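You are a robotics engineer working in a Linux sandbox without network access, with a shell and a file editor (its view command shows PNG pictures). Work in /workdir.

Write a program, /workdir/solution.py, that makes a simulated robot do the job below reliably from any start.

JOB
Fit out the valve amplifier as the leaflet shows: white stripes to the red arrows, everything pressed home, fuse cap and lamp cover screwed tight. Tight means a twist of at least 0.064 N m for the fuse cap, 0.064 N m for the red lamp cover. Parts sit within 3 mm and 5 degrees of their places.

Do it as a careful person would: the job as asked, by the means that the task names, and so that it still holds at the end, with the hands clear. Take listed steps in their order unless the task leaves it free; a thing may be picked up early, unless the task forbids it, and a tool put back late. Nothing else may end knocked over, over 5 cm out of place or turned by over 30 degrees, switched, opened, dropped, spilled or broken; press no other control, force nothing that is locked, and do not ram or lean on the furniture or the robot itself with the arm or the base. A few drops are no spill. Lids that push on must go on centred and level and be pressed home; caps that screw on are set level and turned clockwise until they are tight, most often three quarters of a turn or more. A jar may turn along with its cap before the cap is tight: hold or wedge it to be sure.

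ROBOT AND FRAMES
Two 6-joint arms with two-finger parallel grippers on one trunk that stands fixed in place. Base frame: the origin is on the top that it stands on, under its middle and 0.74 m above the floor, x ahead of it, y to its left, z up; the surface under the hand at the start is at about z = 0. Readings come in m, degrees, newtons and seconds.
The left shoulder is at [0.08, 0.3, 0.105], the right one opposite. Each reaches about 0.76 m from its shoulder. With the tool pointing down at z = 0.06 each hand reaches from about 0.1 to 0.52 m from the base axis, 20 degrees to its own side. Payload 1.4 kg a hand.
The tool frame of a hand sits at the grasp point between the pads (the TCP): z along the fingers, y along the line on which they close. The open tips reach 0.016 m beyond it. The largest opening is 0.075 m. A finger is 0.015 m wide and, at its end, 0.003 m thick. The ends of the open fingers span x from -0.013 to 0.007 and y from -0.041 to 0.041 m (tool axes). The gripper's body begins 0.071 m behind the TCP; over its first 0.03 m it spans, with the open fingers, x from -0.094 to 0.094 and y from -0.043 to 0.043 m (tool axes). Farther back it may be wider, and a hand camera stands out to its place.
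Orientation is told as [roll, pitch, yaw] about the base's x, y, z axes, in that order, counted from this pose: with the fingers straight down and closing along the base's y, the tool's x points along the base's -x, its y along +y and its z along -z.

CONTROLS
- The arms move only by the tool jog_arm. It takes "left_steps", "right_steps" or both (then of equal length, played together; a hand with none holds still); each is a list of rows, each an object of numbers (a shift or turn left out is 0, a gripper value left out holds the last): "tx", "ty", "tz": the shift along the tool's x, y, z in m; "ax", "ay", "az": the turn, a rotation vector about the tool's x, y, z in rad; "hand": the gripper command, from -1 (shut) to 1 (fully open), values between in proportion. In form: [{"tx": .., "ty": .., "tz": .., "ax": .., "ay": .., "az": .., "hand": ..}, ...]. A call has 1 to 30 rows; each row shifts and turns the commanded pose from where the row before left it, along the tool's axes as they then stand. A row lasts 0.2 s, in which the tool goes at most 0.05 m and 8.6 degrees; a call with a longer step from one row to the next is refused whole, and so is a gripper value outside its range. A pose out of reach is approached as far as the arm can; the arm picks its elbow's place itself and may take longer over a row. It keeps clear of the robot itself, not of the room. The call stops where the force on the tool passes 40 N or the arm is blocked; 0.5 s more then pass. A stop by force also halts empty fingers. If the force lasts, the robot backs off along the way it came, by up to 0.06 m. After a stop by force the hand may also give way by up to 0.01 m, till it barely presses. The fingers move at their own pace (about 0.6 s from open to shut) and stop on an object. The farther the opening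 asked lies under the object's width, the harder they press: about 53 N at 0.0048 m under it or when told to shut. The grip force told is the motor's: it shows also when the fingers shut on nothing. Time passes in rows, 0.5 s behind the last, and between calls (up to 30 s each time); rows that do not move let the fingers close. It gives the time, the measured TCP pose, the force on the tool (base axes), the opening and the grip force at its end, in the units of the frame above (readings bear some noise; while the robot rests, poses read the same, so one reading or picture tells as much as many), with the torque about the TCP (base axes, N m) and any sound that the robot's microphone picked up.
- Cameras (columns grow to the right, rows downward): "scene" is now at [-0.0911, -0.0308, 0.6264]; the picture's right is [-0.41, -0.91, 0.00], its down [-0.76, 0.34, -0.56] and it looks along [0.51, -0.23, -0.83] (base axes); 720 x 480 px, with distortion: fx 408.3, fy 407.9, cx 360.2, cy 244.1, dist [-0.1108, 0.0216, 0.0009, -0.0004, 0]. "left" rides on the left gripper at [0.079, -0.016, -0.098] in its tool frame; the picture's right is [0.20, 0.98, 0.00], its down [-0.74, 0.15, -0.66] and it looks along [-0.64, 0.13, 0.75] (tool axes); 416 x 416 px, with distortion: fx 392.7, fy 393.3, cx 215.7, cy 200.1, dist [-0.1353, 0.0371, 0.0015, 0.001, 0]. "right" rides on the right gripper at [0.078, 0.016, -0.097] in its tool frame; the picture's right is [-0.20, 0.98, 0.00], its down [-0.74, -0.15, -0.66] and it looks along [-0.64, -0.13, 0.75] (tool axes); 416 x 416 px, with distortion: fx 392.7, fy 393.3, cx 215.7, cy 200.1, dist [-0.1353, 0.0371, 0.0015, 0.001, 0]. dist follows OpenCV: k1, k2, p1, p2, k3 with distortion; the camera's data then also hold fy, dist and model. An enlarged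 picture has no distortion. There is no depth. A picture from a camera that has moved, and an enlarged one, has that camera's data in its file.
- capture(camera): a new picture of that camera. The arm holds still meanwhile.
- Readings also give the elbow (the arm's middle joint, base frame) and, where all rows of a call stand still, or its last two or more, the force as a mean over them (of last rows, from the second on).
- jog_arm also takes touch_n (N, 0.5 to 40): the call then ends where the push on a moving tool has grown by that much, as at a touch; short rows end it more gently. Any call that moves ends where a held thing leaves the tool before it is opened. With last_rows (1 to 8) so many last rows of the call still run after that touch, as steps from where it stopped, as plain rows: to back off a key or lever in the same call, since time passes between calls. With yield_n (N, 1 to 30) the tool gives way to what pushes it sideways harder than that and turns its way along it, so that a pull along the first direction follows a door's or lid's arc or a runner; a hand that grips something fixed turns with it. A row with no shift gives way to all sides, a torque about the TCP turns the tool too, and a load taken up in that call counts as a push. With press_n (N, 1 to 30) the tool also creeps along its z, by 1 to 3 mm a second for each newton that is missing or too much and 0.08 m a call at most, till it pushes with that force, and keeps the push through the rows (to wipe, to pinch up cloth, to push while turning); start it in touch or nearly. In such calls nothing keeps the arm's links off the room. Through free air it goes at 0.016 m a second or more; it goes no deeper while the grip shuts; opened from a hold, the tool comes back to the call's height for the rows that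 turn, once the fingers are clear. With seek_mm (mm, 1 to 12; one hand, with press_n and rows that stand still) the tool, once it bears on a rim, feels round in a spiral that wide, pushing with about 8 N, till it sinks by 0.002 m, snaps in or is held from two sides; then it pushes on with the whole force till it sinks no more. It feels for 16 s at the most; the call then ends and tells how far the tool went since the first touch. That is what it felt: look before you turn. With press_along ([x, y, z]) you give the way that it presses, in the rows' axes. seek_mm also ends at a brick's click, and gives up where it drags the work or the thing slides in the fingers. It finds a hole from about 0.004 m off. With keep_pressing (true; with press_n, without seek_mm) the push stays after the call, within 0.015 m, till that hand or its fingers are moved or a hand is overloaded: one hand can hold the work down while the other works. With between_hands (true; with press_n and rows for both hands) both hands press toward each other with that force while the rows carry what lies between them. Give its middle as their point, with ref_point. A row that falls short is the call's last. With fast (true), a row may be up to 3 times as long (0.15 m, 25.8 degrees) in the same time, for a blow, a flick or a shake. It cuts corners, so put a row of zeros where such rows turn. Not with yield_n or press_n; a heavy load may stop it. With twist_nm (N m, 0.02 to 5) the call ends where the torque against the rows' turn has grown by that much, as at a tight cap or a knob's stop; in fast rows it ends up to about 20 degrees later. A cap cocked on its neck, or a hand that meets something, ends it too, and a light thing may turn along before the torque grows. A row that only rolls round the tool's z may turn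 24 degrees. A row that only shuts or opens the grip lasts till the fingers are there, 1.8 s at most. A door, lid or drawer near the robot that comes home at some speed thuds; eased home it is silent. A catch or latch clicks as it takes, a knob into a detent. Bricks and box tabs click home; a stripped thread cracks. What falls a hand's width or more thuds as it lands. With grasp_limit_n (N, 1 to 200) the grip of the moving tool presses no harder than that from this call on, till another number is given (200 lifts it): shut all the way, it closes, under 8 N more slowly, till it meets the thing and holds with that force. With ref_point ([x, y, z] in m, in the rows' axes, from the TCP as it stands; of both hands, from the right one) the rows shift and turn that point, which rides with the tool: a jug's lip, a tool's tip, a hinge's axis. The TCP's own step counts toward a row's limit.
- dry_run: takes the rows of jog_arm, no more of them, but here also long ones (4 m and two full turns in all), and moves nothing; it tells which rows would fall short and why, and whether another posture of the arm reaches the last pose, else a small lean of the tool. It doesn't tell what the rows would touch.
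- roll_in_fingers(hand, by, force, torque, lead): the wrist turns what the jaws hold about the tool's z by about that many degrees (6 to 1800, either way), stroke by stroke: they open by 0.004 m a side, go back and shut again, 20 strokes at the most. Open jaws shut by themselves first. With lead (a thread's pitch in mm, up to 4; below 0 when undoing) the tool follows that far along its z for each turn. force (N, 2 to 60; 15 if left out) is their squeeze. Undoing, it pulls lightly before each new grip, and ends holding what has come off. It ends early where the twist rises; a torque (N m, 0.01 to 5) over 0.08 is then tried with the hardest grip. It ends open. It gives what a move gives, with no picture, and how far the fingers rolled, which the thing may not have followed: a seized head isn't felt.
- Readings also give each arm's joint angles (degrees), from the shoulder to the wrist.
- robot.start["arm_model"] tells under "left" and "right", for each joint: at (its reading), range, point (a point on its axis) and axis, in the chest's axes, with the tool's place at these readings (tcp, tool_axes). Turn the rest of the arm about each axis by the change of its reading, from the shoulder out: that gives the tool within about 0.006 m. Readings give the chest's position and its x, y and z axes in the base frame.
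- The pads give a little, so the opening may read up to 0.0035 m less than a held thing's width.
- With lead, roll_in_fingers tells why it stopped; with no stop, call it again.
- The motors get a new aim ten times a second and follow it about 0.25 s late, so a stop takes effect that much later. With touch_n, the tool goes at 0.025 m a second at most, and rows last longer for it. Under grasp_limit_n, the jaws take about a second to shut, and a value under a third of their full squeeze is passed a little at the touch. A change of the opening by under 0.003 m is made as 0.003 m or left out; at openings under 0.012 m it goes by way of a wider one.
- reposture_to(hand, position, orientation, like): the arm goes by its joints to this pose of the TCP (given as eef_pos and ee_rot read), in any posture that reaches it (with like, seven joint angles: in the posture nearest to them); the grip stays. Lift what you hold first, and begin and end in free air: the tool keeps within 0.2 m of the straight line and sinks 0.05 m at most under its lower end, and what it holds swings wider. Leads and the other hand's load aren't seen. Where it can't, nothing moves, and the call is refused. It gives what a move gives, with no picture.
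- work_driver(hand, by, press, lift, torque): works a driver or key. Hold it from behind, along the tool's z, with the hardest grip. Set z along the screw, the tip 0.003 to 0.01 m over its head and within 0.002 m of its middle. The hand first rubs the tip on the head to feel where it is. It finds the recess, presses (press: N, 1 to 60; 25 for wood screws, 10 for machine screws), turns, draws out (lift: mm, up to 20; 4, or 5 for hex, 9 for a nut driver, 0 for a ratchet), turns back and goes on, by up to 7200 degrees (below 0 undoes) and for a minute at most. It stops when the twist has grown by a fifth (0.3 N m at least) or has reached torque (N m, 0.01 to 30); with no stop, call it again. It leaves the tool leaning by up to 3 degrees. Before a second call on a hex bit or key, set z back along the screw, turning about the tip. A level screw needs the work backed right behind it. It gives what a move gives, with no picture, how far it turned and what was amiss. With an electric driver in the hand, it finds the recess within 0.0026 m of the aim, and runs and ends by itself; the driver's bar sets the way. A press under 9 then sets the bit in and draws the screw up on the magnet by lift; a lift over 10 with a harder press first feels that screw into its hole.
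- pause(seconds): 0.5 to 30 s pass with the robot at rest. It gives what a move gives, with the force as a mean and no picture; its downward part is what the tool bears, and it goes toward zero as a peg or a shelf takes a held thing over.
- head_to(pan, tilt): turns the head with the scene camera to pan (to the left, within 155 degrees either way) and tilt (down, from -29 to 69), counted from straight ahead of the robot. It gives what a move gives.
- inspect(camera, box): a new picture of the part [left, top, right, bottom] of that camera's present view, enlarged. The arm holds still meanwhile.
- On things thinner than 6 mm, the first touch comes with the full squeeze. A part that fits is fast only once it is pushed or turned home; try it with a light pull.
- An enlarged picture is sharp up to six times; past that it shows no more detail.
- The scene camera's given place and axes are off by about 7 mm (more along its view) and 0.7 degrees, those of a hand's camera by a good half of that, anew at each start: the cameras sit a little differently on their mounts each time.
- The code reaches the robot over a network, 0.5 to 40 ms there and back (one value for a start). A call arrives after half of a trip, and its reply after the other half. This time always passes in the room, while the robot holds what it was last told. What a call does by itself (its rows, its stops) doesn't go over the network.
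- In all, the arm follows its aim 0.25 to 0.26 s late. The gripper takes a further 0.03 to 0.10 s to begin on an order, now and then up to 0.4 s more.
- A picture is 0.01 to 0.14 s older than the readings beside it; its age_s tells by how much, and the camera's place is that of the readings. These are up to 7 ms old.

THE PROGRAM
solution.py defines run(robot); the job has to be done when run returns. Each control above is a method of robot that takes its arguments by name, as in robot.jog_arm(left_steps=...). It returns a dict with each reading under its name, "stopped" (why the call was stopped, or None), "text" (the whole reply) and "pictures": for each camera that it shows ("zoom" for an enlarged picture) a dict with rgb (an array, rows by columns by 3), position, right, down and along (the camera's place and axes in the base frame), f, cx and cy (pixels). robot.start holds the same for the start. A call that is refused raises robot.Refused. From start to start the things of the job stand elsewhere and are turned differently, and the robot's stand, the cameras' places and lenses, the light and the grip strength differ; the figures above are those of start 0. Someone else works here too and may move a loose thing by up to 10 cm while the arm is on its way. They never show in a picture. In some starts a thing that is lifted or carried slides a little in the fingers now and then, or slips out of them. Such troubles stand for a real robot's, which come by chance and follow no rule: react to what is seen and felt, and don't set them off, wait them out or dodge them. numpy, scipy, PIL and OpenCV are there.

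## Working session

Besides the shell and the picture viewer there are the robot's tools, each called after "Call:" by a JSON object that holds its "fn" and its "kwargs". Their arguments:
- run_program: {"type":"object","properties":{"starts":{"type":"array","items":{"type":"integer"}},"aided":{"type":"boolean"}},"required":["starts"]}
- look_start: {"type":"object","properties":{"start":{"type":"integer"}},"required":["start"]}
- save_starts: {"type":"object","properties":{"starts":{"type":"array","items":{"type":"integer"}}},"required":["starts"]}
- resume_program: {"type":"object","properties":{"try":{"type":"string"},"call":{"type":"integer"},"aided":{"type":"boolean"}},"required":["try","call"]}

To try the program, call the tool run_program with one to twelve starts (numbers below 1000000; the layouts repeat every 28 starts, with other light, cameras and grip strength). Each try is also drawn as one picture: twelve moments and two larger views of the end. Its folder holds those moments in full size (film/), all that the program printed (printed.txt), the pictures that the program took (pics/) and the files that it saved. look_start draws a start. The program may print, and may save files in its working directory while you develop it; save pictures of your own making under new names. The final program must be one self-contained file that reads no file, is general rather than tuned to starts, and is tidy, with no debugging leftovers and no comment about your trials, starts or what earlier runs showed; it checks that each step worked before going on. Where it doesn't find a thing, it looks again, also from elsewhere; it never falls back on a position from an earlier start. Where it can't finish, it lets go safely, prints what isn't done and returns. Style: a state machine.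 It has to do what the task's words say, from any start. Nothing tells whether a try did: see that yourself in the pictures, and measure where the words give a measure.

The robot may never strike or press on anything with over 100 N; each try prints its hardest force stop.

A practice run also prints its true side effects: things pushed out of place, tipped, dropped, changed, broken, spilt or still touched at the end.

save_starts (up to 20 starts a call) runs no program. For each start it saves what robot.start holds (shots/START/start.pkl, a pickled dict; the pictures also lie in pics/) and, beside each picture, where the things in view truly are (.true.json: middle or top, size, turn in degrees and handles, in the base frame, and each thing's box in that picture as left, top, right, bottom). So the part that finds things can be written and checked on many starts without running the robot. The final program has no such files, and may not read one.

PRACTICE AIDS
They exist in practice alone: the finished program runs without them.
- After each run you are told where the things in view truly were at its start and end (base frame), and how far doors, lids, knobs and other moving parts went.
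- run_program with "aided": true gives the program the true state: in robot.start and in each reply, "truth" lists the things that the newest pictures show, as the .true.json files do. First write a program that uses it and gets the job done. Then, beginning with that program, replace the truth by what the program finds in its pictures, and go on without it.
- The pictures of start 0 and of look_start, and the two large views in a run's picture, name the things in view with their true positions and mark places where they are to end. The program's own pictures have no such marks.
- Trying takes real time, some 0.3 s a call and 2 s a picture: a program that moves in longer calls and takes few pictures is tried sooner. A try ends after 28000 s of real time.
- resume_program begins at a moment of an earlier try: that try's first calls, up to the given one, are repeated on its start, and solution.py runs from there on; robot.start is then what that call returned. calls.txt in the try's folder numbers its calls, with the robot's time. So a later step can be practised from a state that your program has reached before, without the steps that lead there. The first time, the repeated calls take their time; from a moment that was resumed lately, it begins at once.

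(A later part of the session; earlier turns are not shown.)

```bash
cd /workdir; cat src/70_plan.py
```

```text
# ----------------------------------------------------------------------------
# Planning how a part gets to its seat, by way of rests where it is gripped anew
# ----------------------------------------------------------------------------

PARK = np.array([0, -45, 100, 20, 90, 0]) * DEG
SPINS = 24
SPIN_STEP = 2 * np.pi / SPINS
LEANS = np.array([0] + [sign * lean for lean in (8, 16, 24, 32, 40, 45, 50, 55, 60, 68, 79, 90, 105, 120) for sign in (1, -1)]) * DEG
FINGER_ROOM, PAD_GIVE, LEAST_GAP, LEAST_MARGIN, HOVER = 0.005, 0.001, 0.003, 3 * DEG, 0.035
HOPELESS, ARC_STEP = 20.0, 8 * DEG
DECK_RESTS = [(-0.066, -0.045), (0.03, 0.155), (0.0, -0.168)]
RACK_RESTS = [(-0.062, 0.0), (0.062, 0.0)]
TRAY_RESTS = [(x, y) for x in (-0.045, 0.02, 0.085) for y in (-0.04, 0.04)]


@functools.cache
def grasps_of(kind):
    """The ways to hold a part: for each the side, the opening and the tool's pose in the part's frame.

    The fingers close across the axis. With no lean they point down along it; the hand's camera is on the x side.
    """
    heights, solids, grasps = np.linspace(0, kind.length, 100), Part(kind, pose()).solids(), []
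    for height, lean in itertools.product(np.array(kind.holds) * MM, LEANS):
        bite = np.clip(kind.radius_at(height) - 0.006, 0.002, 0.006)
        tool = pose(axis_turn(1, lean) @ np.diag([1, -1, -1]), (0, 0, height)) @ pose(place=(0, 0, bite - TIP_Z))
        x, _, z = apply(inverse(tool), heights[:, None] * UP).T
        radius = kind.radius_at(heights[(z < TIP_Z) & (z > -0.04) & (x < FINGER_EDGE_X) & (x > finger_back(z))]).max()
        for side in SIDES:
            palm = hand_spheres(side, 0)
            palm = palm[palm[:, 2] < -0.06]
            if radius < kind.radius_at(height) + 0.0012 and gaps(solids, apply(tool, palm[:, :3]), palm[:, 3], floor=False) > 0.006:
                grasps.append((side, 2 * (kind.radius + FINGER_ROOM), tool))
    return grasps


def margins(calibration, side, joints):
    return joint_margin(joints - calibration.joint_errors(side, np.zeros(6)))


def empty_hand(side, opening, solids):
    """A router for the open hand while the other arm is parked."""
    return Router(side, solids + idle_arm(other_side(side), PARK), hand_spheres(side, opening))


def room_for(calibration, router, tools):
    """The gap round the arm at tool poses; -1 where it does not reach."""
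    joints = joints_for(router.side, tools)
    good = margins(calibration, router.side, joints) > LEAST_MARGIN / 2
    room = np.full(good.shape, -1.0)
    room[good] = router.gaps(joints[good])
    return room


def shut_gaps(solids, tools, widths):
    """How far the fingers stay from other things once they are shut to these widths."""
    shut, wide = hand_spheres("left", 0.0), hand_spheres("left", 1.0)
    fingers = (shut + (wide - shut) * np.asarray(widths)[..., None, None])[..., wide[:, 1] != shut[:, 1], :]
    return gaps(solids, apply(tools, fingers[..., :3]), fingers[..., 3], floor=False)


def way_off(calibration, router, tool, length):
    """The shift, between the fingers, by which the tool best gets clear from a pose, and the least gap on that way."""
    back, inward = -tool[:3, 2], unit((arm_root(router.side) - tool[:3, 3]) * (1, 1, 0))
    ways = np.array([back, back + 0.5 * UP, back + 2 * UP, UP, UP + 0.5 * inward, back + UP + inward, back + 0.5 * inward, back + 2 * inward])
    ways = length * unit(ways - np.outer(ways @ tool[:3, 1], tool[:3, 1]))
    shares = np.array([0.15, 0.4, 0.7, 1.0])
    room = room_for(calibration, router, shifted(tool, ways[:, None] * shares[:, None]))
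    best = np.argmax(np.minimum(room, 0.002 + 0.01 * shares).sum(1) + 3 * np.minimum(room.min(1), 0.003) - 0.0002 * np.arange(len(ways)))
    return ways[best], room[best].min()


def way_from(calibration, bench, part, side, opening, tool):
    """The same for the open hand, so far that it is well clear of the part."""
    router, hand = empty_hand(side, opening, bench.obstacles([part]) + part.solids()), hand_spheres(side, opening)
    way = None
    for length in (HOVER, 0.05, 0.065, 0.08):
        longer, room = way_off(calibration, router, tool, length)
        if way is not None and room < 0:
            break
        way = longer
        if gaps(part.solids(), apply(shifted(tool, way), hand[:, :3]), hand[:, 3], floor=False) > 0.009:
            break
    return way, room


@dataclass(eq=False)
class Rest:
    """A pose in which a part may be, but for its spin, and how far it has to be lifted from there."""

    frame: np.ndarray
    lift: float = 0.02
    cost: float = 0.0


class Hole(Rest):
    """A rest in the rack, which a valve finds as it does a seat."""

    rim = RACK_TOP - 0.002
    ledges, play, slide, slant = (rim,), 0.0008, 0.0065, 20 * DEG


@dataclass
class Pick:
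    """How a part is taken: the open hand comes to the tool pose from that pose shifted by the way."""

    cost: float
    side: str
    opening: float
    tool: np.ndarray
    way: np.ndarray


def rest_of(part):
    """The rest in which a part is, and its spin there."""
    if part.stands:
        return Rest(part.frame, max(part.depth + 0.007, 0.02)), 0
    frame = along_axis(part.frame[:3, 2], part.frame[:3, 3])
    return Rest(frame), round(heading((inverse(frame) @ part.frame)[:3, 0]) / SPIN_STEP)


def free_rests(bench, part, solids):
    """Places where a part can be put down: lying on the mat, standing on something flat, or in the rack."""
    kind, spots = part.kind, level_grid((0.1, 0.56), (-0.8, 0.7), 0.0, 0.025).reshape(-1, 3)
    spots = spots[on_mat(bench.site, spots, 0.08)]
    room = np.min([gaps(solids, spots[:, None] + height * UP, 0.0, floor=False) for height in (0.003, 0.03)], 0)
    reach = np.min([abs(np.linalg.norm(spots - arm_root(side) * (1, 1, 0), axis=1) - 0.3) for side in SIDES], 0)
    merit, rests = np.where((room > min(kind.length / 2 + 0.012, FAR - 0.001)) & (reach < 0.2), room - 0.1 * reach, -np.inf), []
    for _ in range(14):
        spot = spots[np.argmax(merit)]
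        if np.isinf(merit.max()):
            break
        merit[np.linalg.norm(spots - spot, axis=1) < 0.08] = -np.inf
        feet, axes = bench.laid(kind, np.tile(spot, (12, 1)), heading(circle(12)))
        rests += [Rest(along_axis(axis, foot), cost=0.2) for foot, axis in zip(feet, axes)]
        if kind.radius > 0.004 and not kind.stripe:
            rests.append(Rest(pose(place=spot), cost=0.1))
    raised = [Hole(bench.rack @ flat_pose(*hole, 0, RACK_FOOT), 0.032, 0.3) for hole in RACK_HOLES if kind.stripe]
    for frame, top, places in ((bench.chassis, DECK_Z, DECK_RESTS), (bench.rack, RACK_TOP, RACK_RESTS), (bench.tray, TRAY_TOP, TRAY_RESTS)):
        raised += [Rest(frame @ flat_pose(*place, 0, top), cost=0.3) for place in places if 0.006 < kind.radius < 0.012]
    above = [rest.frame[:3, 3] + (rest.lift - 0.02 + kind.radius + 0.012) * UP for rest in raised]
    return rests + list(itertools.compress(raised, gaps(solids, np.reshape(above, (-1, 1, 3)), kind.radius, floor=False) > 0.006))


def crowding(gap):
    return 0.8 * np.clip(1.3 - gap / 0.01, 0, 1) ** 2 + 0.15 * np.clip(1 - gap / 0.03, 0, 1)


class Reaches:
    """All the ways in which an arm can hold a part at some rests; the fields are arrays of equal length."""

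    def __init__(self, calibration, solids, part, rests, grasps, slant=0.15):
        frames, lifts = np.reshape([rest.frame for rest in rests], (-1, 4, 4)), np.array([rest.lift for rest in rests])
        holds = spun(np.arange(SPINS) * SPIN_STEP)[:, None] @ np.array([tool for _, _, tool in grasps])
        upward = np.einsum("ri,sgij->rsgj", frames[:, 2, :3], holds[..., :3, 1:3])
        level = (upward[..., 1] < -0.45) & (abs(upward[..., 0]) < slant)
        cameras = np.array([tool @ calibration.mount(side) for side, _, tool in grasps])[:, :3, 3]
        facing, rows = abs(unit(cameras - UP * part.kind.length / 2)[:, 2]), []
        hidden = 0.3 * (facing > END_ON) + 0.5 * (facing > np.cos(13 * DEG)) * bool(part.kind.stripe)
        for side, opening in sorted({grasp[:2] for grasp in grasps}):
            rest, spin, grasp = np.nonzero(level & [grasp[:2] == (side, opening) for grasp in grasps])
            tools = frames[rest] @ holds[spin, grasp]
            joints, above = (joints_for(side, shifted(tools, share * lifts[rest, None] * UP)) for share in (0, 1))
            margin = np.minimum(margins(calibration, side, joints), margins(calibration, side, above))
            good, router = np.flatnonzero(margin > LEAST_MARGIN), empty_hand(side, opening, solids)
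            for batch in np.array_split(good, 1 + len(good) // 400):
                gap = router.gaps(joints[batch])
                cost = crowding(gap) + 0.2 * np.clip(1 - margin[batch] / (15 * DEG), 0, 1) + 0.25 * (1 + tools[batch, 2, 2])
                cost += abs(tools[batch, 2, 1]) + hidden[grasp[batch]] + part.dislike(side, joints[batch])
                rows.append(np.column_stack([rest[batch], spin[batch], grasp[batch], cost, joints[batch]])[gap > LEAST_GAP])
        table = np.concatenate(rows)
        self.rest, self.spin, self.grasp = table[:, :3].T.astype(int)
        self.cost, self.joints = table[:, 3], table[:, 4:]

    def least(self, rows, count, values):
        """For each row and spin, the least of these ways' costs added to a table's values at the opposite spin."""
        best = np.full((count, SPINS), np.inf)
        np.minimum.at(best, rows, self.cost[:, None] + np.take_along_axis(values, (self.spin[:, None] - np.arange(SPINS)) % SPINS, 1))
        return best


def detour(posture, joints):
    """The cost of getting from where the arm is; it makes a new plan keep to the last one."""
    return 0.3 * np.tanh(sweep(posture, joints) / 8)


class TightSpot:
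    """The search for some hold on a part that is too far away or too close to other things for the plain ones.

    A hold is given by the tool's three angles, the height on the part, how far the fingertips pass
    its axis, where across the pads that lies, how much the way in is steeper than the tool, and how
    much nearer one finger comes to the part than the other.
    """

    def __init__(self, calibration, solids, part, side, posture, haste):
        self.calibration, self.part, self.side, self.posture, self.haste = calibration, part, side, posture, haste
        kind, self.router = part.kind, empty_hand(side, 0.0, solids)
        self.low = np.array([-75 * DEG, -60 * DEG, -np.pi, 0.018 if kind.stripe else 0.003, 0.0015, -0.01, 0.0, -kind.radius / 4])
        self.high = np.array([75 * DEG, 60 * DEG, np.pi, kind.length - 0.004, 0.008, 0.004, 1.5, kind.radius / 4])
        heights = np.union1d(kind.heights, np.linspace(0, kind.length, 9))[:, None, None]
        self.skin = apply(part.frame, (heights * UP + kind.radius_at(heights) * circle(12)).reshape(-1, 3))
        self.shut = hand_spheres(side, 0.0)
        self.parting = hand_spheres(side, 1.0) - self.shut

    def holds(self, values):
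        """Tool poses, openings and ways in."""
        pitch, slant, roll, height, bite, across, steeper, aside = np.clip(values, self.low, self.high).T
        turn = axis_turn(2, heading(self.part.middle - arm_root(self.side))) @ axis_turn(1, pitch) @ axis_turn(0, slant)
        pad = np.column_stack([np.maximum(across, finger_back(TIP_Z - bite) + 0.003), 0 * bite, TIP_Z - bite])
        tools = pose(turn @ axis_turn(2, roll) @ TOOL_DOWN, self.part.point(height)) @ pose(place=-pad)
        x, y, z = np.moveaxis(apply(inverse(tools), self.skin), -1, 0)
        between = (z < TIP_Z + 0.006) & (x < FINGER_EDGE_X + 0.006) & (x > finger_back(z) - 0.006)
        half = np.maximum(np.where(between, abs(y), 0).max(1), self.part.kind.radius_at(height))
        return shifted(tools, aside[:, None] * tools[:, :3, 1]), 2 * (half + 0.0035), HOVER * unit(steeper[:, None] * UP - tools[:, :3, 2])

    def rate(self, values):
        """How good holds are, and their least gaps."""
        tools, openings, ways = self.holds(values)
        skew = np.arcsin(np.minimum(abs(tools[:, :3, 1] @ self.part.frame[:3, 2]), 1))
        path = joints_for(self.side, shifted(tools, np.array([0, 0.5, 1])[:, None, None] * ways))
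        good = (margins(self.calibration, self.side, path).min(0) > LEAST_MARGIN) & (openings < FULL_OPENING)
        good &= (skew < 25 * DEG) | (self.part.kind.length < 0.03)
        palm, room = self.shut[self.shut[:, 2] < -0.06], np.full(len(values), -1.0)
        if good.any():
            self.router.on_tool = self.shut + self.parting * openings[good, None, None]
            room[good] = np.min([self.router.gaps(joints[good]) for joints in path] + [
                gaps(self.part.solids(), apply(tools[good], palm[:, :3]), palm[:, 3], floor=False),
                shut_gaps(self.router.solids, tools[good], 2 * self.part.kind.radius_at(values[good, 3]) - PAD_GIVE)], 0)
        merit = np.minimum(room, 0.007) + 0.8 * np.clip(values[:, 4], 0, 0.005) - 0.007 * np.minimum(skew, 100 * DEG - skew)
        bother = 0.01 * self.haste * detour(self.posture, path[2]) + 0.003 * self.part.dislike(self.side, path[0])
        bother -= 0.3 * np.minimum(own_arm_gaps(self.side, path[0]), 0)
        lean = np.arccos(np.clip(-tools[:, :3, 2] @ self.part.frame[:3, 2], -1, 1))
        if self.part.kind.length < 0.05:
            bother += 0.004 * np.clip(lean - 50 * DEG, 0, 50 * DEG) + 0.1 * abs(values[:, 3] - self.part.kind.holds[-1] * MM)
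        return merit - np.nan_to_num(bother) - 0.002 * abs(tools[:, 2, 1]) - 0.6 * abs(values[:, 7]), room

    def picks(self):
        """Some good holds that differ from one another; after setbacks, a light brush against other things is put up with."""
        values = np.random.default_rng(self.part.setbacks).uniform(self.low, self.high, (6000, len(self.low)))
        least = 0.0005 - 0.001 * min(self.part.setbacks, 3)
        merits, found = self.rate(values)[0], []
        spread = (self.high - self.low) * (0.06, 0.06, 0.025, 0.15, 0.2, 0.2, 0.2, 0.2)
        while len(found) < 6 and merits.max() > -0.5:
            seed = values[np.argmax(merits)]
            merits[np.linalg.norm(values[:, :3] - seed[:3], axis=1) < 0.5] = -1
            found.append(seed + climb(lambda offsets, _: self.rate(seed + offsets)[0], spread, 8, 64))
        holds = zip(*self.rate(np.array(found)), *self.holds(np.array(found))) if found else ()
        return [Pick(HOPELESS / 2 - 100 * merit, self.side, opening, tool, way) for merit, room, tool, opening, way in holds if room > least]


class Plan:
    """What it costs to bring a part to one of some seats, from each rest and each grasp, at each spin of its stripe.

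    Rests keep clear of the later solids, which are those of the parts still to be seated.
    """

    def __init__(self, calibration, bench, part, seats, later):
        self.calibration, self.bench, self.part, self.seats, self.later = calibration, bench, part, seats, later
        kind, solids = part.kind, bench.obstacles([part]) + later
        self.grasps = grasps_of(kind)
        self.rests = free_rests(bench, part, solids)
        between = Reaches(calibration, solids, part, self.rests, self.grasps)
        self.to_seat = np.full((len(self.grasps), SPINS), np.inf)
        ways = self.seat_ways(self.grasps)
        np.minimum.at(self.to_seat, (ways.grasp, ways.spin), ways.cost)
        if not kind.stripe:
            self.to_seat[:] = self.to_seat.min(1, keepdims=True)
        self.by_rest = np.full(self.to_seat.shape, np.inf)
        for _ in range(4):
            onward = between.least(between.rest, len(self.rests), np.minimum(self.to_seat, self.by_rest)[between.grasp])
            self.from_rest = np.minimum(onward, HOPELESS) + np.array([1 + rest.cost for rest in self.rests])[:, None]
            self.by_rest = between.least(between.grasp, len(self.grasps), self.from_rest[between.rest])

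    def seat_ways(self, grasps):
        kind = self.part.kind
        rests = [Rest(seat.frame(self.bench.chassis), seat.lift) for seat in self.seats]
        ways = Reaches(self.calibration, self.bench.obstacles([self.part]), self.part, rests, grasps)
        lean = np.array([np.arctan2(-tool[0, 2], -tool[2, 2]) for _, _, tool in grasps])[ways.grasp]
        ways.cost += (10 if kind in SCREWED else 4) * ((lean - 12 * DEG) / (45 * DEG)) ** 2
        foot = apply(inverse(np.array([tool @ self.calibration.mount(side) for side, _, tool in grasps])), [(0, 0, -self.seats[0].view)])[:, 0]
        ways.cost += 6 * np.maximum(-foot[:, 1] / foot[:, 2] - 0.36, 0)[ways.grasp]
        if kind.stripe:
            turn = abs(wrap(ways.spin * SPIN_STEP))
            ways.cost += np.where((turn < 50 * DEG) & (lean > -20 * DEG), 0.3 * turn, np.inf)
        return ways

    def pick(self, may_seat, rig, haste=1):
        """How the part is best taken from where it is, or None; the more haste, the nearer to where the arms stand."""
        rest, spin = rest_of(self.part)
        solids, postures = self.bench.obstacles([self.part]), {side: rig.joints(side) for side in SIDES}
        ways = Reaches(self.calibration, solids, self.part, [rest], self.grasps, 0.3)
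        facing = abs(wrap(np.arange(SPINS) * SPIN_STEP)) < 1.5 * SPIN_STEP
        direct = may_seat & (facing | self.part.stripe_seen | (not self.part.kind.stripe))
        onward = np.minimum(np.where(direct, self.to_seat, np.inf), self.by_rest)
        now = np.array([postures[side] for side, _, _ in self.grasps])[ways.grasp]
        costs = ways.cost + onward[ways.grasp, (ways.spin - spin) % SPINS] + haste * detour(now, ways.joints)
        for index in np.argsort(costs)[:min(25, np.sum(costs < HOPELESS))]:
            side, opening, _ = self.grasps[ways.grasp[index]]
            tool = tool_pose(side, ways.joints[index])
            way, room = way_from(self.calibration, self.bench, self.part, side, opening, tool)
            width = 2 * self.part.kind.radius_at(pinched(self.part.kind, inverse(tool) @ self.part.frame)[1]) - PAD_GIVE
            if min(room, shut_gaps(solids, tool, width)) > 0.002 and rig.would_reach(side, tool):
                return Pick(costs[index], side, opening, tool, way)
        picks = [pick for side in SIDES for pick in TightSpot(self.calibration, solids, self.part, side, postures[side], haste).picks()]
        return next((pick for pick in sorted(picks, key=lambda pick: pick.cost) if rig.would_reach(pick.side, pick.tool)), None)

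    def puts(self, side, opening, grip, may_seat, may_rack):
        """The seats and rests for a part that is held so, best first, each with the part's pose there."""
        spin = heading(inverse(grip)[:3, 1]) + np.pi / 2
        whole, choices = round(spin / SPIN_STEP), []
        if may_seat:
            turn = whole * SPIN_STEP if self.part.kind.stripe else spin
            ways = self.seat_ways([(side, opening, spun(-turn) @ inverse(grip))])
            costs = np.where((ways.spin == whole % SPINS) | (not self.part.kind.stripe), ways.cost, np.inf)
            choices += [(cost, self.seats[rest], self.seats[rest].frame(self.bench.chassis) @ spun(at * SPIN_STEP - turn))
                        for cost, rest, at in zip(costs, ways.rest, ways.spin)]
        solids = self.bench.obstacles([self.part])
        router = empty_hand(side, opening, solids)
        for rests, later in ((self.rests, self.later), (self.rests, []), (self.tipped_rests(), [])):
            ways = Reaches(self.calibration, solids + later, self.part, rests, [(side, opening, spun(-spin) @ inverse(grip))], 0.75)
            costs = ways.cost + (self.from_rest[ways.rest, (ways.spin - whole) % SPINS] if rests is self.rests else 0)
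            choices += [(cost, rests[rest], rests[rest].frame @ spun(at * SPIN_STEP - spin))
                        for cost, rest, at in zip(costs, ways.rest, ways.spin) if may_rack or not isinstance(rests[rest], Hole)]
            for cost, place, frame in sorted((choice for choice in choices if np.isfinite(choice[0])), key=lambda choice: choice[0])[:40]:
                column = shifted(frame @ inverse(grip), np.linspace(0, place.lift, 5)[:, None] * UP)
                if room_for(self.calibration, router, column).min() > 0.001:
                    yield place, frame
            choices = []

    def tipped_rests(self):
        """Poses on the mat from which the part falls over into a rest, for a hold that allows nothing better."""
        rests = []
        for rest, tip in itertools.product(self.rests, (-50 * DEG, -25 * DEG, 25 * DEG, 50 * DEG)):
            if abs(rest.frame[2, 2]) < 0.8 and (abs(tip) < 30 * DEG or self.part.kind.length < 0.05):
                frame = rest.frame @ pose(axis_turn(1, tip))
                middle = apply(rest.frame, UP * self.part.kind.length / 2) - apply(frame, UP * self.part.kind.length / 2)
                rests.append(Rest(shifted(frame, np.append(middle[:2], 0.0015 - Part(self.part.kind, frame).corners()[:, 2].min()))))
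        return rests


def pressing_hold(calibration, bench, part):
    """How the fingertips best come down on the top of a part in its seat; or None."""
    kind = part.kind
    opening = 2 * (kind.radius_at(kind.length - 0.003) - 0.0045)
    tools = pose(axis_turn(1, LEANS[:11]) @ np.diag([1, -1, -1]), kind.length * UP) @ pose(place=-TIP_Z * UP)
    grasps = [(side, opening, tool) for side in SIDES for tool in tools]
    ways = Reaches(calibration, bench.obstacles([part]), part, [Rest(part.frame, 0.01)], grasps)
    costs = ways.cost + 6 * (np.tile(LEANS[:11], 2)[ways.grasp] - 8 * DEG) ** 2
    for index in np.argsort(costs)[:25]:
        side = grasps[ways.grasp[index]][0]
        tool = tool_pose(side, ways.joints[index])
        way, room = way_from(calibration, bench, part, side, opening, shifted(tool, 0.004 * UP))
        if room > 0.002:
            return Pick(costs[index], side, opening, tool, way)
    return None


def turning_hold(calibration, bench, part):
    """The hold on a cap in which it can be turned farthest, and the tool's poses clockwise from there; or None for both."""
    spins, holds = -np.arange(0, 2 * np.pi - 0.01, ARC_STEP), []
    for side, opening, grasp in grasps_of(part.kind):
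        tools = pose(place=part.frame[:3, 3]) @ spun(spins) @ grasp
        room = room_for(calibration, empty_hand(side, opening, bench.obstacles([part])), tools)
        joints = joints_for(side, tools)
        free = (room > 0.004) & (sweep(joints, np.roll(joints, 1, 0)) < 3) & (grasp[2, 2] < -0.6)
        free &= apply(grasp, TIP_Z * UP)[2] < part.kind.holds[0] * MM
        for first in np.flatnonzero(free):
            arc = (first + np.arange(min(np.argmin(np.roll(free, -first)), 20))) % len(spins)
            if len(arc) > 3:
                cost = 20 / len(arc) + crowding(room[arc].min()) + 3 * (1 + grasp[2, 2]) + part.dislike(side, joints[first])
                holds.append((cost, side, opening, tools[arc]))
    for cost, side, opening, tools in sorted(holds, key=lambda hold: hold[0])[:25]:
        way, room = way_from(calibration, bench, part, side, opening, tools[0])
        if room > 0.002:
            return Pick(cost, side, opening, tools[0], way), tools
    return None, None
```

```bash
cd /workdir; cat src/60_vision.py
```

```text
# ----------------------------------------------------------------------------
# Finding the parts in pictures
# ----------------------------------------------------------------------------

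PALETTE = {
    "mat": [(40, 56, 79), (30, 43, 62), (58, 82, 116)],
    "dim": [(23, 31, 42), (14, 20, 28)],
    "wood": [(132, 112, 84), (85, 71, 52), (170, 146, 110)],
    "blue": [(37, 62, 115), (19, 35, 72), (55, 92, 170), (85, 118, 190)],
    "black": [(22, 22, 24), (10, 10, 11), (33, 34, 36), (30, 27, 23)],
    "brown": [(84, 54, 42), (52, 33, 25), (115, 76, 58)],
    "red": [(110, 36, 35), (62, 14, 14), (150, 55, 53), (92, 22, 22)],
    "cloth": [(114, 56, 54), (70, 33, 32)],
    "cream": [(125, 122, 112), (88, 86, 78), (185, 181, 168)],
    "metal": [(98, 100, 105), (150, 153, 160), (215, 218, 228)],
    "smoke": [(51, 56, 62), (62, 62, 64)],
    "brass": [(44, 43, 21), (95, 65, 20)],
}
BLENDS = {"grey": ("black", "smoke", "metal"), "inside": ("black", "smoke"), "dark": ("red", "black", "brown"),
          "pale": ("cream", "metal"), "steel": ("cream", "metal", "smoke"), "glass": ("dim", "wood"),
          "ground": ("mat", "dim", "wood")}
COLOURS = ["wood", "blue", "black", "brown", "red", "cream", "metal", "brass", *BLENDS]
SHADE_STEPS = 32
VIEW_STEP, FACE_SAMPLES, EDGE_SAMPLES = 10 * DEG, 110, 130
LEAST_MATCH, DOUBTFUL = 0.2, 0.7
END_ON = np.cos(27 * DEG)
CORES = (0.35, 0.5, 0.8)


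def colour_place(rgb):
    """Coordinates in which shading moves a colour little."""
    log = np.log(np.asarray(rgb, np.float32) + 8)
    return np.stack([log[..., 0] - log[..., 1], log[..., 2] - log[..., 1], 0.25 * log.mean(-1)], -1) / 0.06


@functools.cache
def colour_table():
    """For each colour of 64 steps a channel, how much it is of each named colour (0 to 255)."""
    places = colour_place(np.indices((64, 64, 64)).reshape(3, -1).T * 4 + 2)
    misses = np.array([np.min([np.sum((places - shade) ** 2, 1) for shade in colour_place(shades)], 0) for shades in PALETTE.values()])
    shares = np.exp((misses.min(0) - misses) / (2 + misses.min(0)))
    shares = dict(zip(PALETTE, shares / shares.sum(0)))
    return np.array([255 * sum(shares[name] for name in BLENDS.get(colour, [colour])) for colour in COLOURS]).astype(np.uint8)


def white_balance(picture, site, screens):
    """Gains that give the mat its own colour, or None where too little of it shows."""
    pixels = np.stack(np.meshgrid(*[np.linspace(4, size - 5, 30) for size in picture.size]), -1).reshape(-1, 2)
    places = picture.on_level(pixels, 0.001)
    bare = (picture.rays(pixels)[:, 2] < 0) & on_mat(site, places) & ~screens.hide(picture.frame[:3, 3], places)
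    colours = sample(cv2.blur(picture.rgb, (7, 7)), pixels[bare]).astype(float)
    blueness = colour_place(colours) @ (-1, 1, 0)
    colours = colours[(blueness > 5) & (blueness < 14)]
    return np.divide(PALETTE["mat"][0], np.median(colours, axis=0)) if len(colours) > 60 else None


class Sight:
    """A picture sorted by colour, with the known things that stand in its way."""

    def __init__(self, picture, gains, screens):
        self.picture, self.screens = picture, screens
        balanced = cv2.GaussianBlur(picture.rgb * np.float32(gains), (0, 0), 0.7)
        steps = np.minimum(balanced, 255).astype(np.int32) >> 2
        self.shares = colour_table()[:, steps @ (4096, 64, 1)].reshape(-1, picture.size[0])
        self.shades = np.minimum(SHADE_STEPS * balanced, 65535).astype(np.uint16)

    @property
    def eye(self):
        return self.picture.frame[:3, 3]

    def rgb(self, pixels):
        return sample(self.shades, pixels) / np.float32(SHADE_STEPS)

    def layer(self, colour):
        height = self.picture.size[1]
        return self.shares[COLOURS.index(colour) * height:][:height]

    def share(self, pixels, colours):
        """How much the pixels are of these colours, which are given by their numbers."""
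        inside = np.clip(pixels, 0, self.picture.size - 1)
        inside[..., 1] += colours * self.picture.size[1]
        return sample(self.shares, inside) / np.float32(255)

    def sees(self, points):
        return self.picture.holds(self.picture.project(points), 2) & ~self.screens.hide(self.eye, points)

    def edge_scores(self, points, outward, colours, width):
        """How clearly a colour ends at these points."""
        step = outward * max(width, 1.3 * self.picture.scale_at(points.reshape(-1, 3)[0]))
        inner, outer = self.picture.project(points - step), self.picture.project(points + step)
        contrast = np.linalg.norm(np.sqrt(self.rgb(inner)) - np.sqrt(self.rgb(outer)), axis=-1)
        inner_share = self.share(inner, colours)
        return 0.5 * (inner_share - self.share(outer, colours)) + 0.5 * np.tanh(contrast / 2.5) * (0.4 + 0.6 * inner_share)


@functools.cache
def part_view(kind, step):
    """Samples of a part as seen from its +x side, at so many steps from its axis.

    Each row holds a point, the outward way there and the colour's number; first come samples of faces, then of edges.
    """
    cell = kind.length / 200
    rings = []
    for (z0, r0, _), (z1, r1, colour) in zip(kind.look, kind.look[1:]):
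        if colour is None and z1 < z0:
            continue
        count = 2 + int(np.hypot(z1 - z0, r1 - r0) * MM / cell * 1.5)
        rings += [(z * MM, r * MM, COLOURS.index(colour) if colour else -1) for z, r in np.linspace((z0, r0), (z1, r1), count)]
    z, radius, colours = np.float32(rings).T[..., None]
    around = np.linspace(0, 2 * np.pi, int(10 * kind.radius / cell), dtype=np.float32)
    table = np.stack(np.broadcast_arrays(radius * np.cos(around), radius * np.sin(around), z, colours), -1).reshape(-1, 4)
    axes = np.float32(axis_turn(1, step * VIEW_STEP))
    seen = table[:, :3] @ axes
    order = np.argsort(seen[:, 2] - (table[:, 3] == COLOURS.index("glass")), kind="stable")
    cells = np.round((seen[order, :2] - seen[:, :2].min(0)) / cell).astype(int) + 6
    index = np.full(cells.max(0) + 7, -1)
    index[cells[:, 0], cells[:, 1]] = order
    labels = np.where(index < 0, -2, table[index, 3])
    faces, edges = [], []
    for colour in np.unique(labels[labels >= 0]):
        patch = cv2.medianBlur((labels == colour).astype(np.uint8), 3)
        rim = (patch > cv2.erode(patch, np.ones((3, 3)))) & (labels == colour)
        rim &= cv2.dilate((labels == -1).astype(np.uint8), np.ones((5, 5))) == 0
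        slope = unit(-np.stack(np.gradient(cv2.GaussianBlur(patch.astype(np.float32), (0, 0), 2)), -1)) @ axes.T[:2]
        faces.append(np.insert(table[index[labels == colour]], [3, 3, 3], 0, axis=1))
        edges.append(np.column_stack([table[index[rim], :3] + 0.4 * cell * slope[rim], slope[rim], table[index[rim], 3]]))
    chance, faces, edges = np.random.default_rng(step), np.concatenate(faces), np.concatenate(edges)
    return np.concatenate([chance.choice(rows, count, replace=len(rows) < count)
                           for rows, count in ((faces, FACE_SAMPLES), (edges if len(edges) else faces, EDGE_SAMPLES))])


def agreement(sight, kind, feet, axes, width, alike=True):
    """How well poses of a part agree with a picture, and how much of each shows; poses that are alike share one view."""
    toward = unit(sight.eye - feet - axes * kind.length / 2)
    side = unit(np.cross(axes, toward))
    steps = np.round(np.arccos(np.clip(np.sum(toward * axes, -1), -1, 1)) / VIEW_STEP).astype(int)
    view = np.array([part_view(kind, step) for step in (steps[:1] if alike else steps)])
    turns = np.stack([np.cross(side, axes), side, axes], -2)
    points, colours = feet[:, None] + view[..., :3] @ turns, view[..., 6]
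    faces, edges = np.s_[:, :FACE_SAMPLES], np.s_[:, FACE_SAMPLES:]
    shows = sight.sees(points[:len(view)])
    face_scores = (1.5 * sight.share(sight.picture.project(points[faces]), colours[faces]) - 0.5) * shows[faces]
    edge_scores = sight.edge_scores(points[edges], view[edges][..., 3:6] @ turns, colours[edges], width) * shows[edges]
    return 0.4 * face_scores.mean(1) + 0.6 * edge_scores.mean(1), 0.4 * shows[faces].mean(1) + 0.6 * shows[edges].mean(1)


def climb(score, spread, rounds=7, count=70):
    """The offsets that score best, by drawing ever closer round the best so far; the score is also told how close."""
    chance, best, scatter = np.random.default_rng(0), np.zeros(len(spread)), np.diag(spread)
    for turn in range(rounds):
        draws = chance.normal(size=(count // 2, len(best))) @ scatter
        draws = best + np.concatenate([0 * draws[:1], draws, -draws])
        leaders = draws[np.argsort(-score(draws, 0.6 ** turn))[:count // 8]]
        best = leaders.mean(0)
        scatter = np.linalg.cholesky(0.6 * np.atleast_2d(np.cov(leaders.T)) + np.diag(np.square(spread)) * (0.45 * 0.6 ** turn) ** 2).T
    return best


def fit_part(sights, kind, poses, spread, reach, rounds=7):
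    """The best foot and axis among those that a function makes of offsets."""
    def score(offsets, closeness):
        feet, axes = poses(offsets)
        stray = 0.002 * np.sum((offsets / spread) ** 2, 1)
        return sum(agreement(sight, kind, feet, axes, reach * closeness)[0] for sight in sights) - stray

    feet, axes = poses(climb(score, spread, rounds)[None])
    return feet[0], axes[0]


def fit_resting(sights, bench, kind, foot, axis, reach):
    """Fits a part that stands or lies about there."""
    middle = foot + axis * kind.length / 2
    if abs(axis[2]) > 0.8:
        def poses(offsets):
            return foot + np.pad(offsets, ((0, 0), (0, 1))), np.tile(axis, (len(offsets), 1))
        return fit_part(sights, kind, poses, [reach, reach], reach / 2)

    def poses(offsets):
        return bench.laid(kind, middle + offsets * (1, 1, 0), heading(axis) + offsets[:, 2])
    return fit_part(sights, kind, poses, [reach, reach, 2.5 * reach / kind.length], reach / 2)


def bare_share(sight, bench, part):
    """The share of a part's outline beyond which the ground shows, of that where it should; the deck has no colour to tell by."""
    pixels = sight.picture.project(part.corners())
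    if pixels.min() < -2000:
        return 0.0
    outline = pixels[ConvexHull(pixels).vertices]
    lengths = np.cumsum(np.linalg.norm(outline - np.roll(outline, 1, 0), axis=1))
    outline = np.column_stack([np.interp(np.arange(40) / 40 * lengths[-1], lengths, row, period=lengths[-1]) for row in outline.T])
    outline += unit(outline - pixels.mean(0)) * 0.004 / sight.picture.scale_at(part.middle)
    places = bench.ground(sight, outline)
    shares = np.maximum(sight.share(outline, COLOURS.index("ground")), places[:, 2] > DECK_Z)[sight.sees(places) & bench.is_open(places)]
    return (shares.sum() + 2) / (len(shares) + 6)


def quality_of(sight, bench, part):
    """How surely a picture shows this part: it has to match, to be mostly in view and to stand out from the ground."""
    score, shown = agreement(sight, part.kind, part.frame[None, :3, 3], part.frame[None, :3, 2], 0.0008)
    return float(score[0] / max(shown[0], 0.8) * np.clip((bare_share(sight, bench, part) - 0.2) / 0.55, 0, 1))


def spots(sight, bench, kind):
    """Pixels round which a picture has the kind's mark colour in front of open ground, outside of the known parts."""
    picture, layer = sight.picture, sight.layer(kind.mark[0]).astype(np.float32)
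    for outline in (picture.project(part.corners()) for part in bench.parts if part.sure):
        if outline.min() > -2000:
            cv2.fillConvexPoly(layer, cv2.convexHull(np.round(outline).astype(np.int32)), 0)
    level = picture.on_level(picture.size / 2, kind.radius)[0]
    size = max(3, int(0.8 * min(kind.radius, 0.011) / min(picture.scale_at(level), 0.002)) | 1)
    patches = cv2.GaussianBlur(layer, (0, 0), size / 2.5) + cv2.GaussianBlur(layer, (0, 0), size) / 2
    rows, columns = np.nonzero((patches == cv2.dilate(patches, np.ones((2 * size + 1, 2 * size + 1)))) & (patches > 140))
    pixels = np.column_stack([columns, rows]).astype(float)
    pixels = pixels[picture.holds(pixels, 1.5 * size)]
    if not len(pixels):
        return pixels
    places = bench.ground(sight, pixels)
    ring = circle(16) @ picture.frame[:3, :3].T
    around = picture.project(places[:, None] + ring * (kind.radius + min(kind.length / 2, 0.018)))
    bare = (sight.share(around, COLOURS.index("ground")).mean(1) > 0.15) | (places[:, 2] > DECK_Z) & (kind is not FUSE)
    inside = on_mat(bench.site, picture.on_level(pixels, kind.radius))
    return pixels[(picture.rays(pixels)[:, 2] < 0) & inside & sight.sees(places) & bare]


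def likelihood(kind, feet, axes):
    """A penalty for ways of resting that a part would hardly come to."""
    upright, lying = axes[..., 2] > 0.8, abs(axes[..., 2]) <= 0.8
    if kind.stripe:
        usual = lying | upright & (feet[..., 2] > 0.004)
    else:
        usual = upright if kind in STANDERS else lying
    return np.where(usual, 0.0, -0.12)


def explain(sight, bench, kind, pixel, solids):
    """The poses of a part that best explain a spot of its mark colour, best first."""
    mark, level = kind.mark[1] * MM, circle(24)
    tops = np.array([DECK_Z] if bench.ground(sight, pixel[None])[0, 2] > DECK_Z else [0.0, TRAY_TOP, RACK_TOP])
    places = np.concatenate([sight.picture.on_level(pixel, kind.radius + top) for top in tops])
    misfits = abs(bench.level_at(places) - tops)
    places = places[misfits == misfits.min()]
    slides = (-0.026, -0.013, 0, 0.013, 0.026) if kind in (SHIELD, CAPACITOR) else (0,)
    middles = np.concatenate([place + level * (kind.length / 2 - mark + slide) for place in places for slide in slides])
    feet, axes = bench.laid(kind, middles, np.resize(heading(level), len(middles)))
    for upright in (True, False) if kind in (SHIELD, KNOB, CAPACITOR, CAP) else (True,):
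        for height in (mark - kind.length / 4, mark, mark + kind.length / 4):
            ground = bench.stood(kind, sight.picture.on_level(pixel, tops[0] + height)[0])[0][2]
            foot, axis = bench.stood(kind, sight.picture.on_level(pixel, ground + height)[0], upright)
            feet, axes = np.vstack([feet, foot]), np.vstack([axes, axis])
    scores, shown = agreement(sight, kind, feet, axes, 0.25 * kind.radius, alike=False)
    cores = feet[:, None] + axes[:, None] * np.array(CORES)[:, None] * kind.length
    scores += likelihood(kind, feet, axes)
    scores[(gaps(solids, cores, 0.4 * kind.radius, floor=False) < 0) | (shown < 0.4)] = -1
    fits = []
    while len(fits) < 3 and scores.max() > max([0.2] + [0.6 * part.quality for part in fits]):
        best = np.argmax(scores)
        foot, axis = fit_resting([sight], bench, kind, feet[best], axes[best], 0.3 * kind.radius + 0.001)
        fits.append(Part(kind, resting_frame(foot, axis)))
        fits[-1].quality = quality_of(sight, bench, fits[-1]) + likelihood(kind, foot, axis)
        scores[axes @ axes[best] > 0.8] = -1
    fits.sort(key=lambda part: -part.quality)
    return [part for part in fits if part.quality > max(LEAST_MATCH, 0.8 * fits[0].quality)]


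def overlap(first, second):
    cores = first.point(np.array([0.2, 0.5, 0.8]) * first.kind.length)
    return gaps(second.solids(), cores, 0.5 * first.kind.radius, floor=False) < 0


def find_parts(sights, bench, kinds):
    """Parts of these kinds that show and do not overlap, best first."""
    solids, found = bench.fixtures() + [solid for part in bench.parts if part.sure for solid in part.solids()], []
    for kind in kinds:
        seeds = [(sight, pixel) for sight in sights for pixel in spots(sight, bench, kind)]
        for sight, pixel in sorted(seeds, key=lambda seed: np.max(abs(seed[1] / seed[0].picture.size - 0.5))):
            sure = [solid for part in found if part.quality > part.kind.least + 0.05 for solid in part.solids()]
            ray = np.linspace(*bench.ground(sight, pixel[None]), *sight.picture.on_level(pixel, 0.1), 30)
            for part in explain(sight, bench, kind, pixel, solids) if gaps(sure, ray, 0.002, floor=False) > 0 else ():
                part.quality = min(refit(sight, bench, part, 0.1 * kind.radius + 0.0012), 2.2 * part.quality)
                part.quality *= gaps(solids, part.point(np.array(CORES) * kind.length), 0.2 * kind.radius, floor=False) > 0
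                if part.quality > DOUBTFUL * kind.least:
                    found.append(part)
                if part.sure:
                    break
    kept = []
    for part in sorted(found, key=lambda part: -part.quality / part.kind.least * part.kind.length ** 0.3):
        if not any(overlap(part, other) or overlap(other, part) for other in kept):
            kept.append(part)
    return kept


def study(sight, part):
    """Learns what a picture tells of a valve's stripe or of a shield's closed end."""
    if part.kind.stripe:
        find_stripe(sight, part)
    if part.kind is SHIELD and not part.oriented:
        find_closed_end(sight, part)


def find_stripe(sight, part):
    """Turns a valve's frame to its stripe, or to where that can still be; returns whether it shows."""
    ring, step = circle(len(STRIPE_ANGLES)) @ part.frame[:3, :3].T, STRIPE_ANGLES[1]
    points = part.point(np.linspace(*part.kind.stripe, 9) * MM)[:, None] + 0.0143 * ring
    shows = sight.sees(points)
    if part.kind is CAPACITOR:
        shows &= ~Screens([part.solids()[1].corners()]).hide(sight.eye, points)
    facing = np.where(shows.sum(0) >= 4, ring @ unit(sight.eye - points.mean((0, 1))), 0.0)
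    white = sight.rgb(sight.picture.project(points)).min(-1)
    ridges = np.ma.median(np.ma.array(white - np.maximum(np.roll(white, 4, 1), np.roll(white, -4, 1)), mask=~shows), 0).filled(0)
    ridges = np.where(facing > 0.25, ridges, 0.0)
    best = np.argmax(ridges)
    found = ridges[best] > 30
    if found:
        offsets = np.arange(-4, 5)
        weights = np.maximum(ridges.take(best + offsets, mode="wrap") - ridges[best] / 3, 0)
        turn, part.stripe_seen = best + offsets @ weights / weights.sum(), True
        part.no_stripe[:] = False
    else:
        bare = facing > 0.45
        part.no_stripe = bare if np.all(part.no_stripe | bare) else part.no_stripe | bare
        turn = 0
        if part.no_stripe[0]:
            apart = abs(wrap(STRIPE_ANGLES[:, None] - STRIPE_ANGLES[part.no_stripe])).min(1)
            turn, part.stripe_seen = np.argmax(apart), False
            part.no_stripe = np.roll(part.no_stripe, -turn)
    part.frame = part.frame @ spun(turn * step)
    return found


def find_closed_end(sight, part):
    """Puts a shield the right way round if its nearer end shows: the closed one has a small hole."""
    facing = unit(sight.eye - part.middle) @ part.frame[:3, 2]
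    face = part.frame @ pose(place=(0, 0, SHIELD.length * (facing > 0)))
    if abs(facing) < 0.35 or not sight.sees(apply(face, 0.011 * circle(8) + 0.001 * np.sign(facing) * UP)).all():
        return
    centres = level_grid((-0.008, 0.008), (-0.008, 0.008), 0.0, 0.0007).reshape(-1, 1, 3)
    rings = [np.sqrt(sight.rgb(sight.picture.project(apply(face, centres + radius * circle(20))))) for radius in (0.0038, 0.0061, 0.0087, 0.011)]
    inner, rim, outer = np.linalg.norm(np.diff(rings, axis=0), axis=-1)
    hole = np.percentile(rim - np.maximum(inner, outer), 35, axis=1).max()
    if not 0.2 < hole < 0.5:
        if (hole > 0.3) != (facing > 0):
            part.move_to(part.point(SHIELD.length), -part.frame[:3, 2])
        part.oriented = True


def rack_holes(sight, rack, reach=0.024):
    """The holes of the rack that show within a reach of where they are expected, and their pixels."""
    picture, step = sight.picture, 0.0008
    grid = level_grid((-0.14, 0.14), (-0.08, 0.08), RACK_TOP, step)
    red = sight.rgb(picture.project(apply(rack, grid)))[..., 0] + 1
    wood = cv2.morphologyEx(red, cv2.MORPH_CLOSE, cv2.getStructuringElement(cv2.MORPH_ELLIPSE, (37, 37)))
    drawing = pattern(0.0145, step, 1, [(0, 0, 0.0105, 0)])
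    match = cv2.matchTemplate(np.pad(np.clip(red / wood, 0.65, 0.9), len(drawing) // 2, mode="edge"), drawing, cv2.TM_CCOEFF_NORMED)
    holes, pixels = [], []
    for hole in np.insert(RACK_HOLES, 2, RACK_TOP, axis=1):
        score, cell = peak_of(np.where(np.linalg.norm(grid - hole, axis=-1) < reach + 0.003, match, -1)) or (0, np.zeros(2))
        centre = grid[0, 0] + np.append(cell, 0) * step
        rim = picture.project(apply(rack, centre + 0.011 * circle(12)))
        if score > 0.9 and np.linalg.norm(centre - hole) < reach and picture.holds(rim, 0).all():
            holes.append(hole)
            pixels.append(picture.project(apply(rack, centre)))
    return np.reshape(holes, (-1, 3)), np.reshape(pixels, (-1, 2))


def find_fuse(sights, bench):
    """The fuse where it stands in one of the tray's stands, or None."""
    found = []
    for foot, sight in itertools.product(apply(bench.tray, np.insert(FUSE_STANDS, 2, TRAY_TOP, axis=1)), sights):
        if sight.sees(foot + 0.025 * UP):
            fuse = Part(FUSE, pose(place=foot))
            fuse.quality = refit(sight, bench, fuse)
            found.append(fuse)
    return max((fuse for fuse in found if fuse.quality > DOUBTFUL * FUSE.least), key=lambda fuse: fuse.quality, default=None)


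def fit_outline(sights, frame, corners_for, colour):
    """Shifts and turns a flat-standing thing until its outline, which depends on the eye, meets the pictures."""
    shares = np.linspace(0.06, 0.94, 24)[:, None, None]

    def score(offsets, closeness):
        frames = frame @ pose(axis_turn(2, offsets[:, 2]), offsets * (1, 1, 0))
        total = 0
        for sight in sights:
            starts, ends, outward = corners_for(apply(inverse(frame), sight.eye))
            points = apply(frames, (starts + shares * (ends - starts)).reshape(-1, 3))
            shows = sight.sees(points[0])
            if shows.any():
                ways = np.tile(outward, (len(shares), 1))[shows] @ frame[:3, :3].T
                total = total + sight.edge_scores(points[:, shows], ways, COLOURS.index(colour), 0.02 * closeness).sum(1)
        return total - 0.01 * np.sum(offsets ** 2, 1)

    return frame @ flat_pose(*climb(score, [0.018, 0.018, 3 * DEG], 9))


def board_outline(half, top):
    def corners_for(eye):
        outward = np.array([(1, 0, 0), (0, 1, 0), (-1, 0, 0), (0, -1, 0)])
        middles, sideways = outward * (*half, 0), np.cross(UP, outward) * (*half, 0)
        middles[:, 2] = np.where(np.sum((eye - middles) * outward, 1) > 0, 0, top)
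        return middles - sideways, middles + sideways, outward
    return corners_for


def leaflet_outline(eye):
    rise = axis_turn(1, LEAFLET_LEAN)[:, 2]
    left, right = np.array([0, LEAFLET_HALF, 0]), np.array([0, -LEAFLET_HALF, 0])
    top = rise * LEAFLET_HEIGHT
    return (np.array([left, right, left, left + top]), np.array([left + top, right + top, right, right + top]),
            np.array([(0, 1, 0), (0, -1, 0), -rise, rise]))
```

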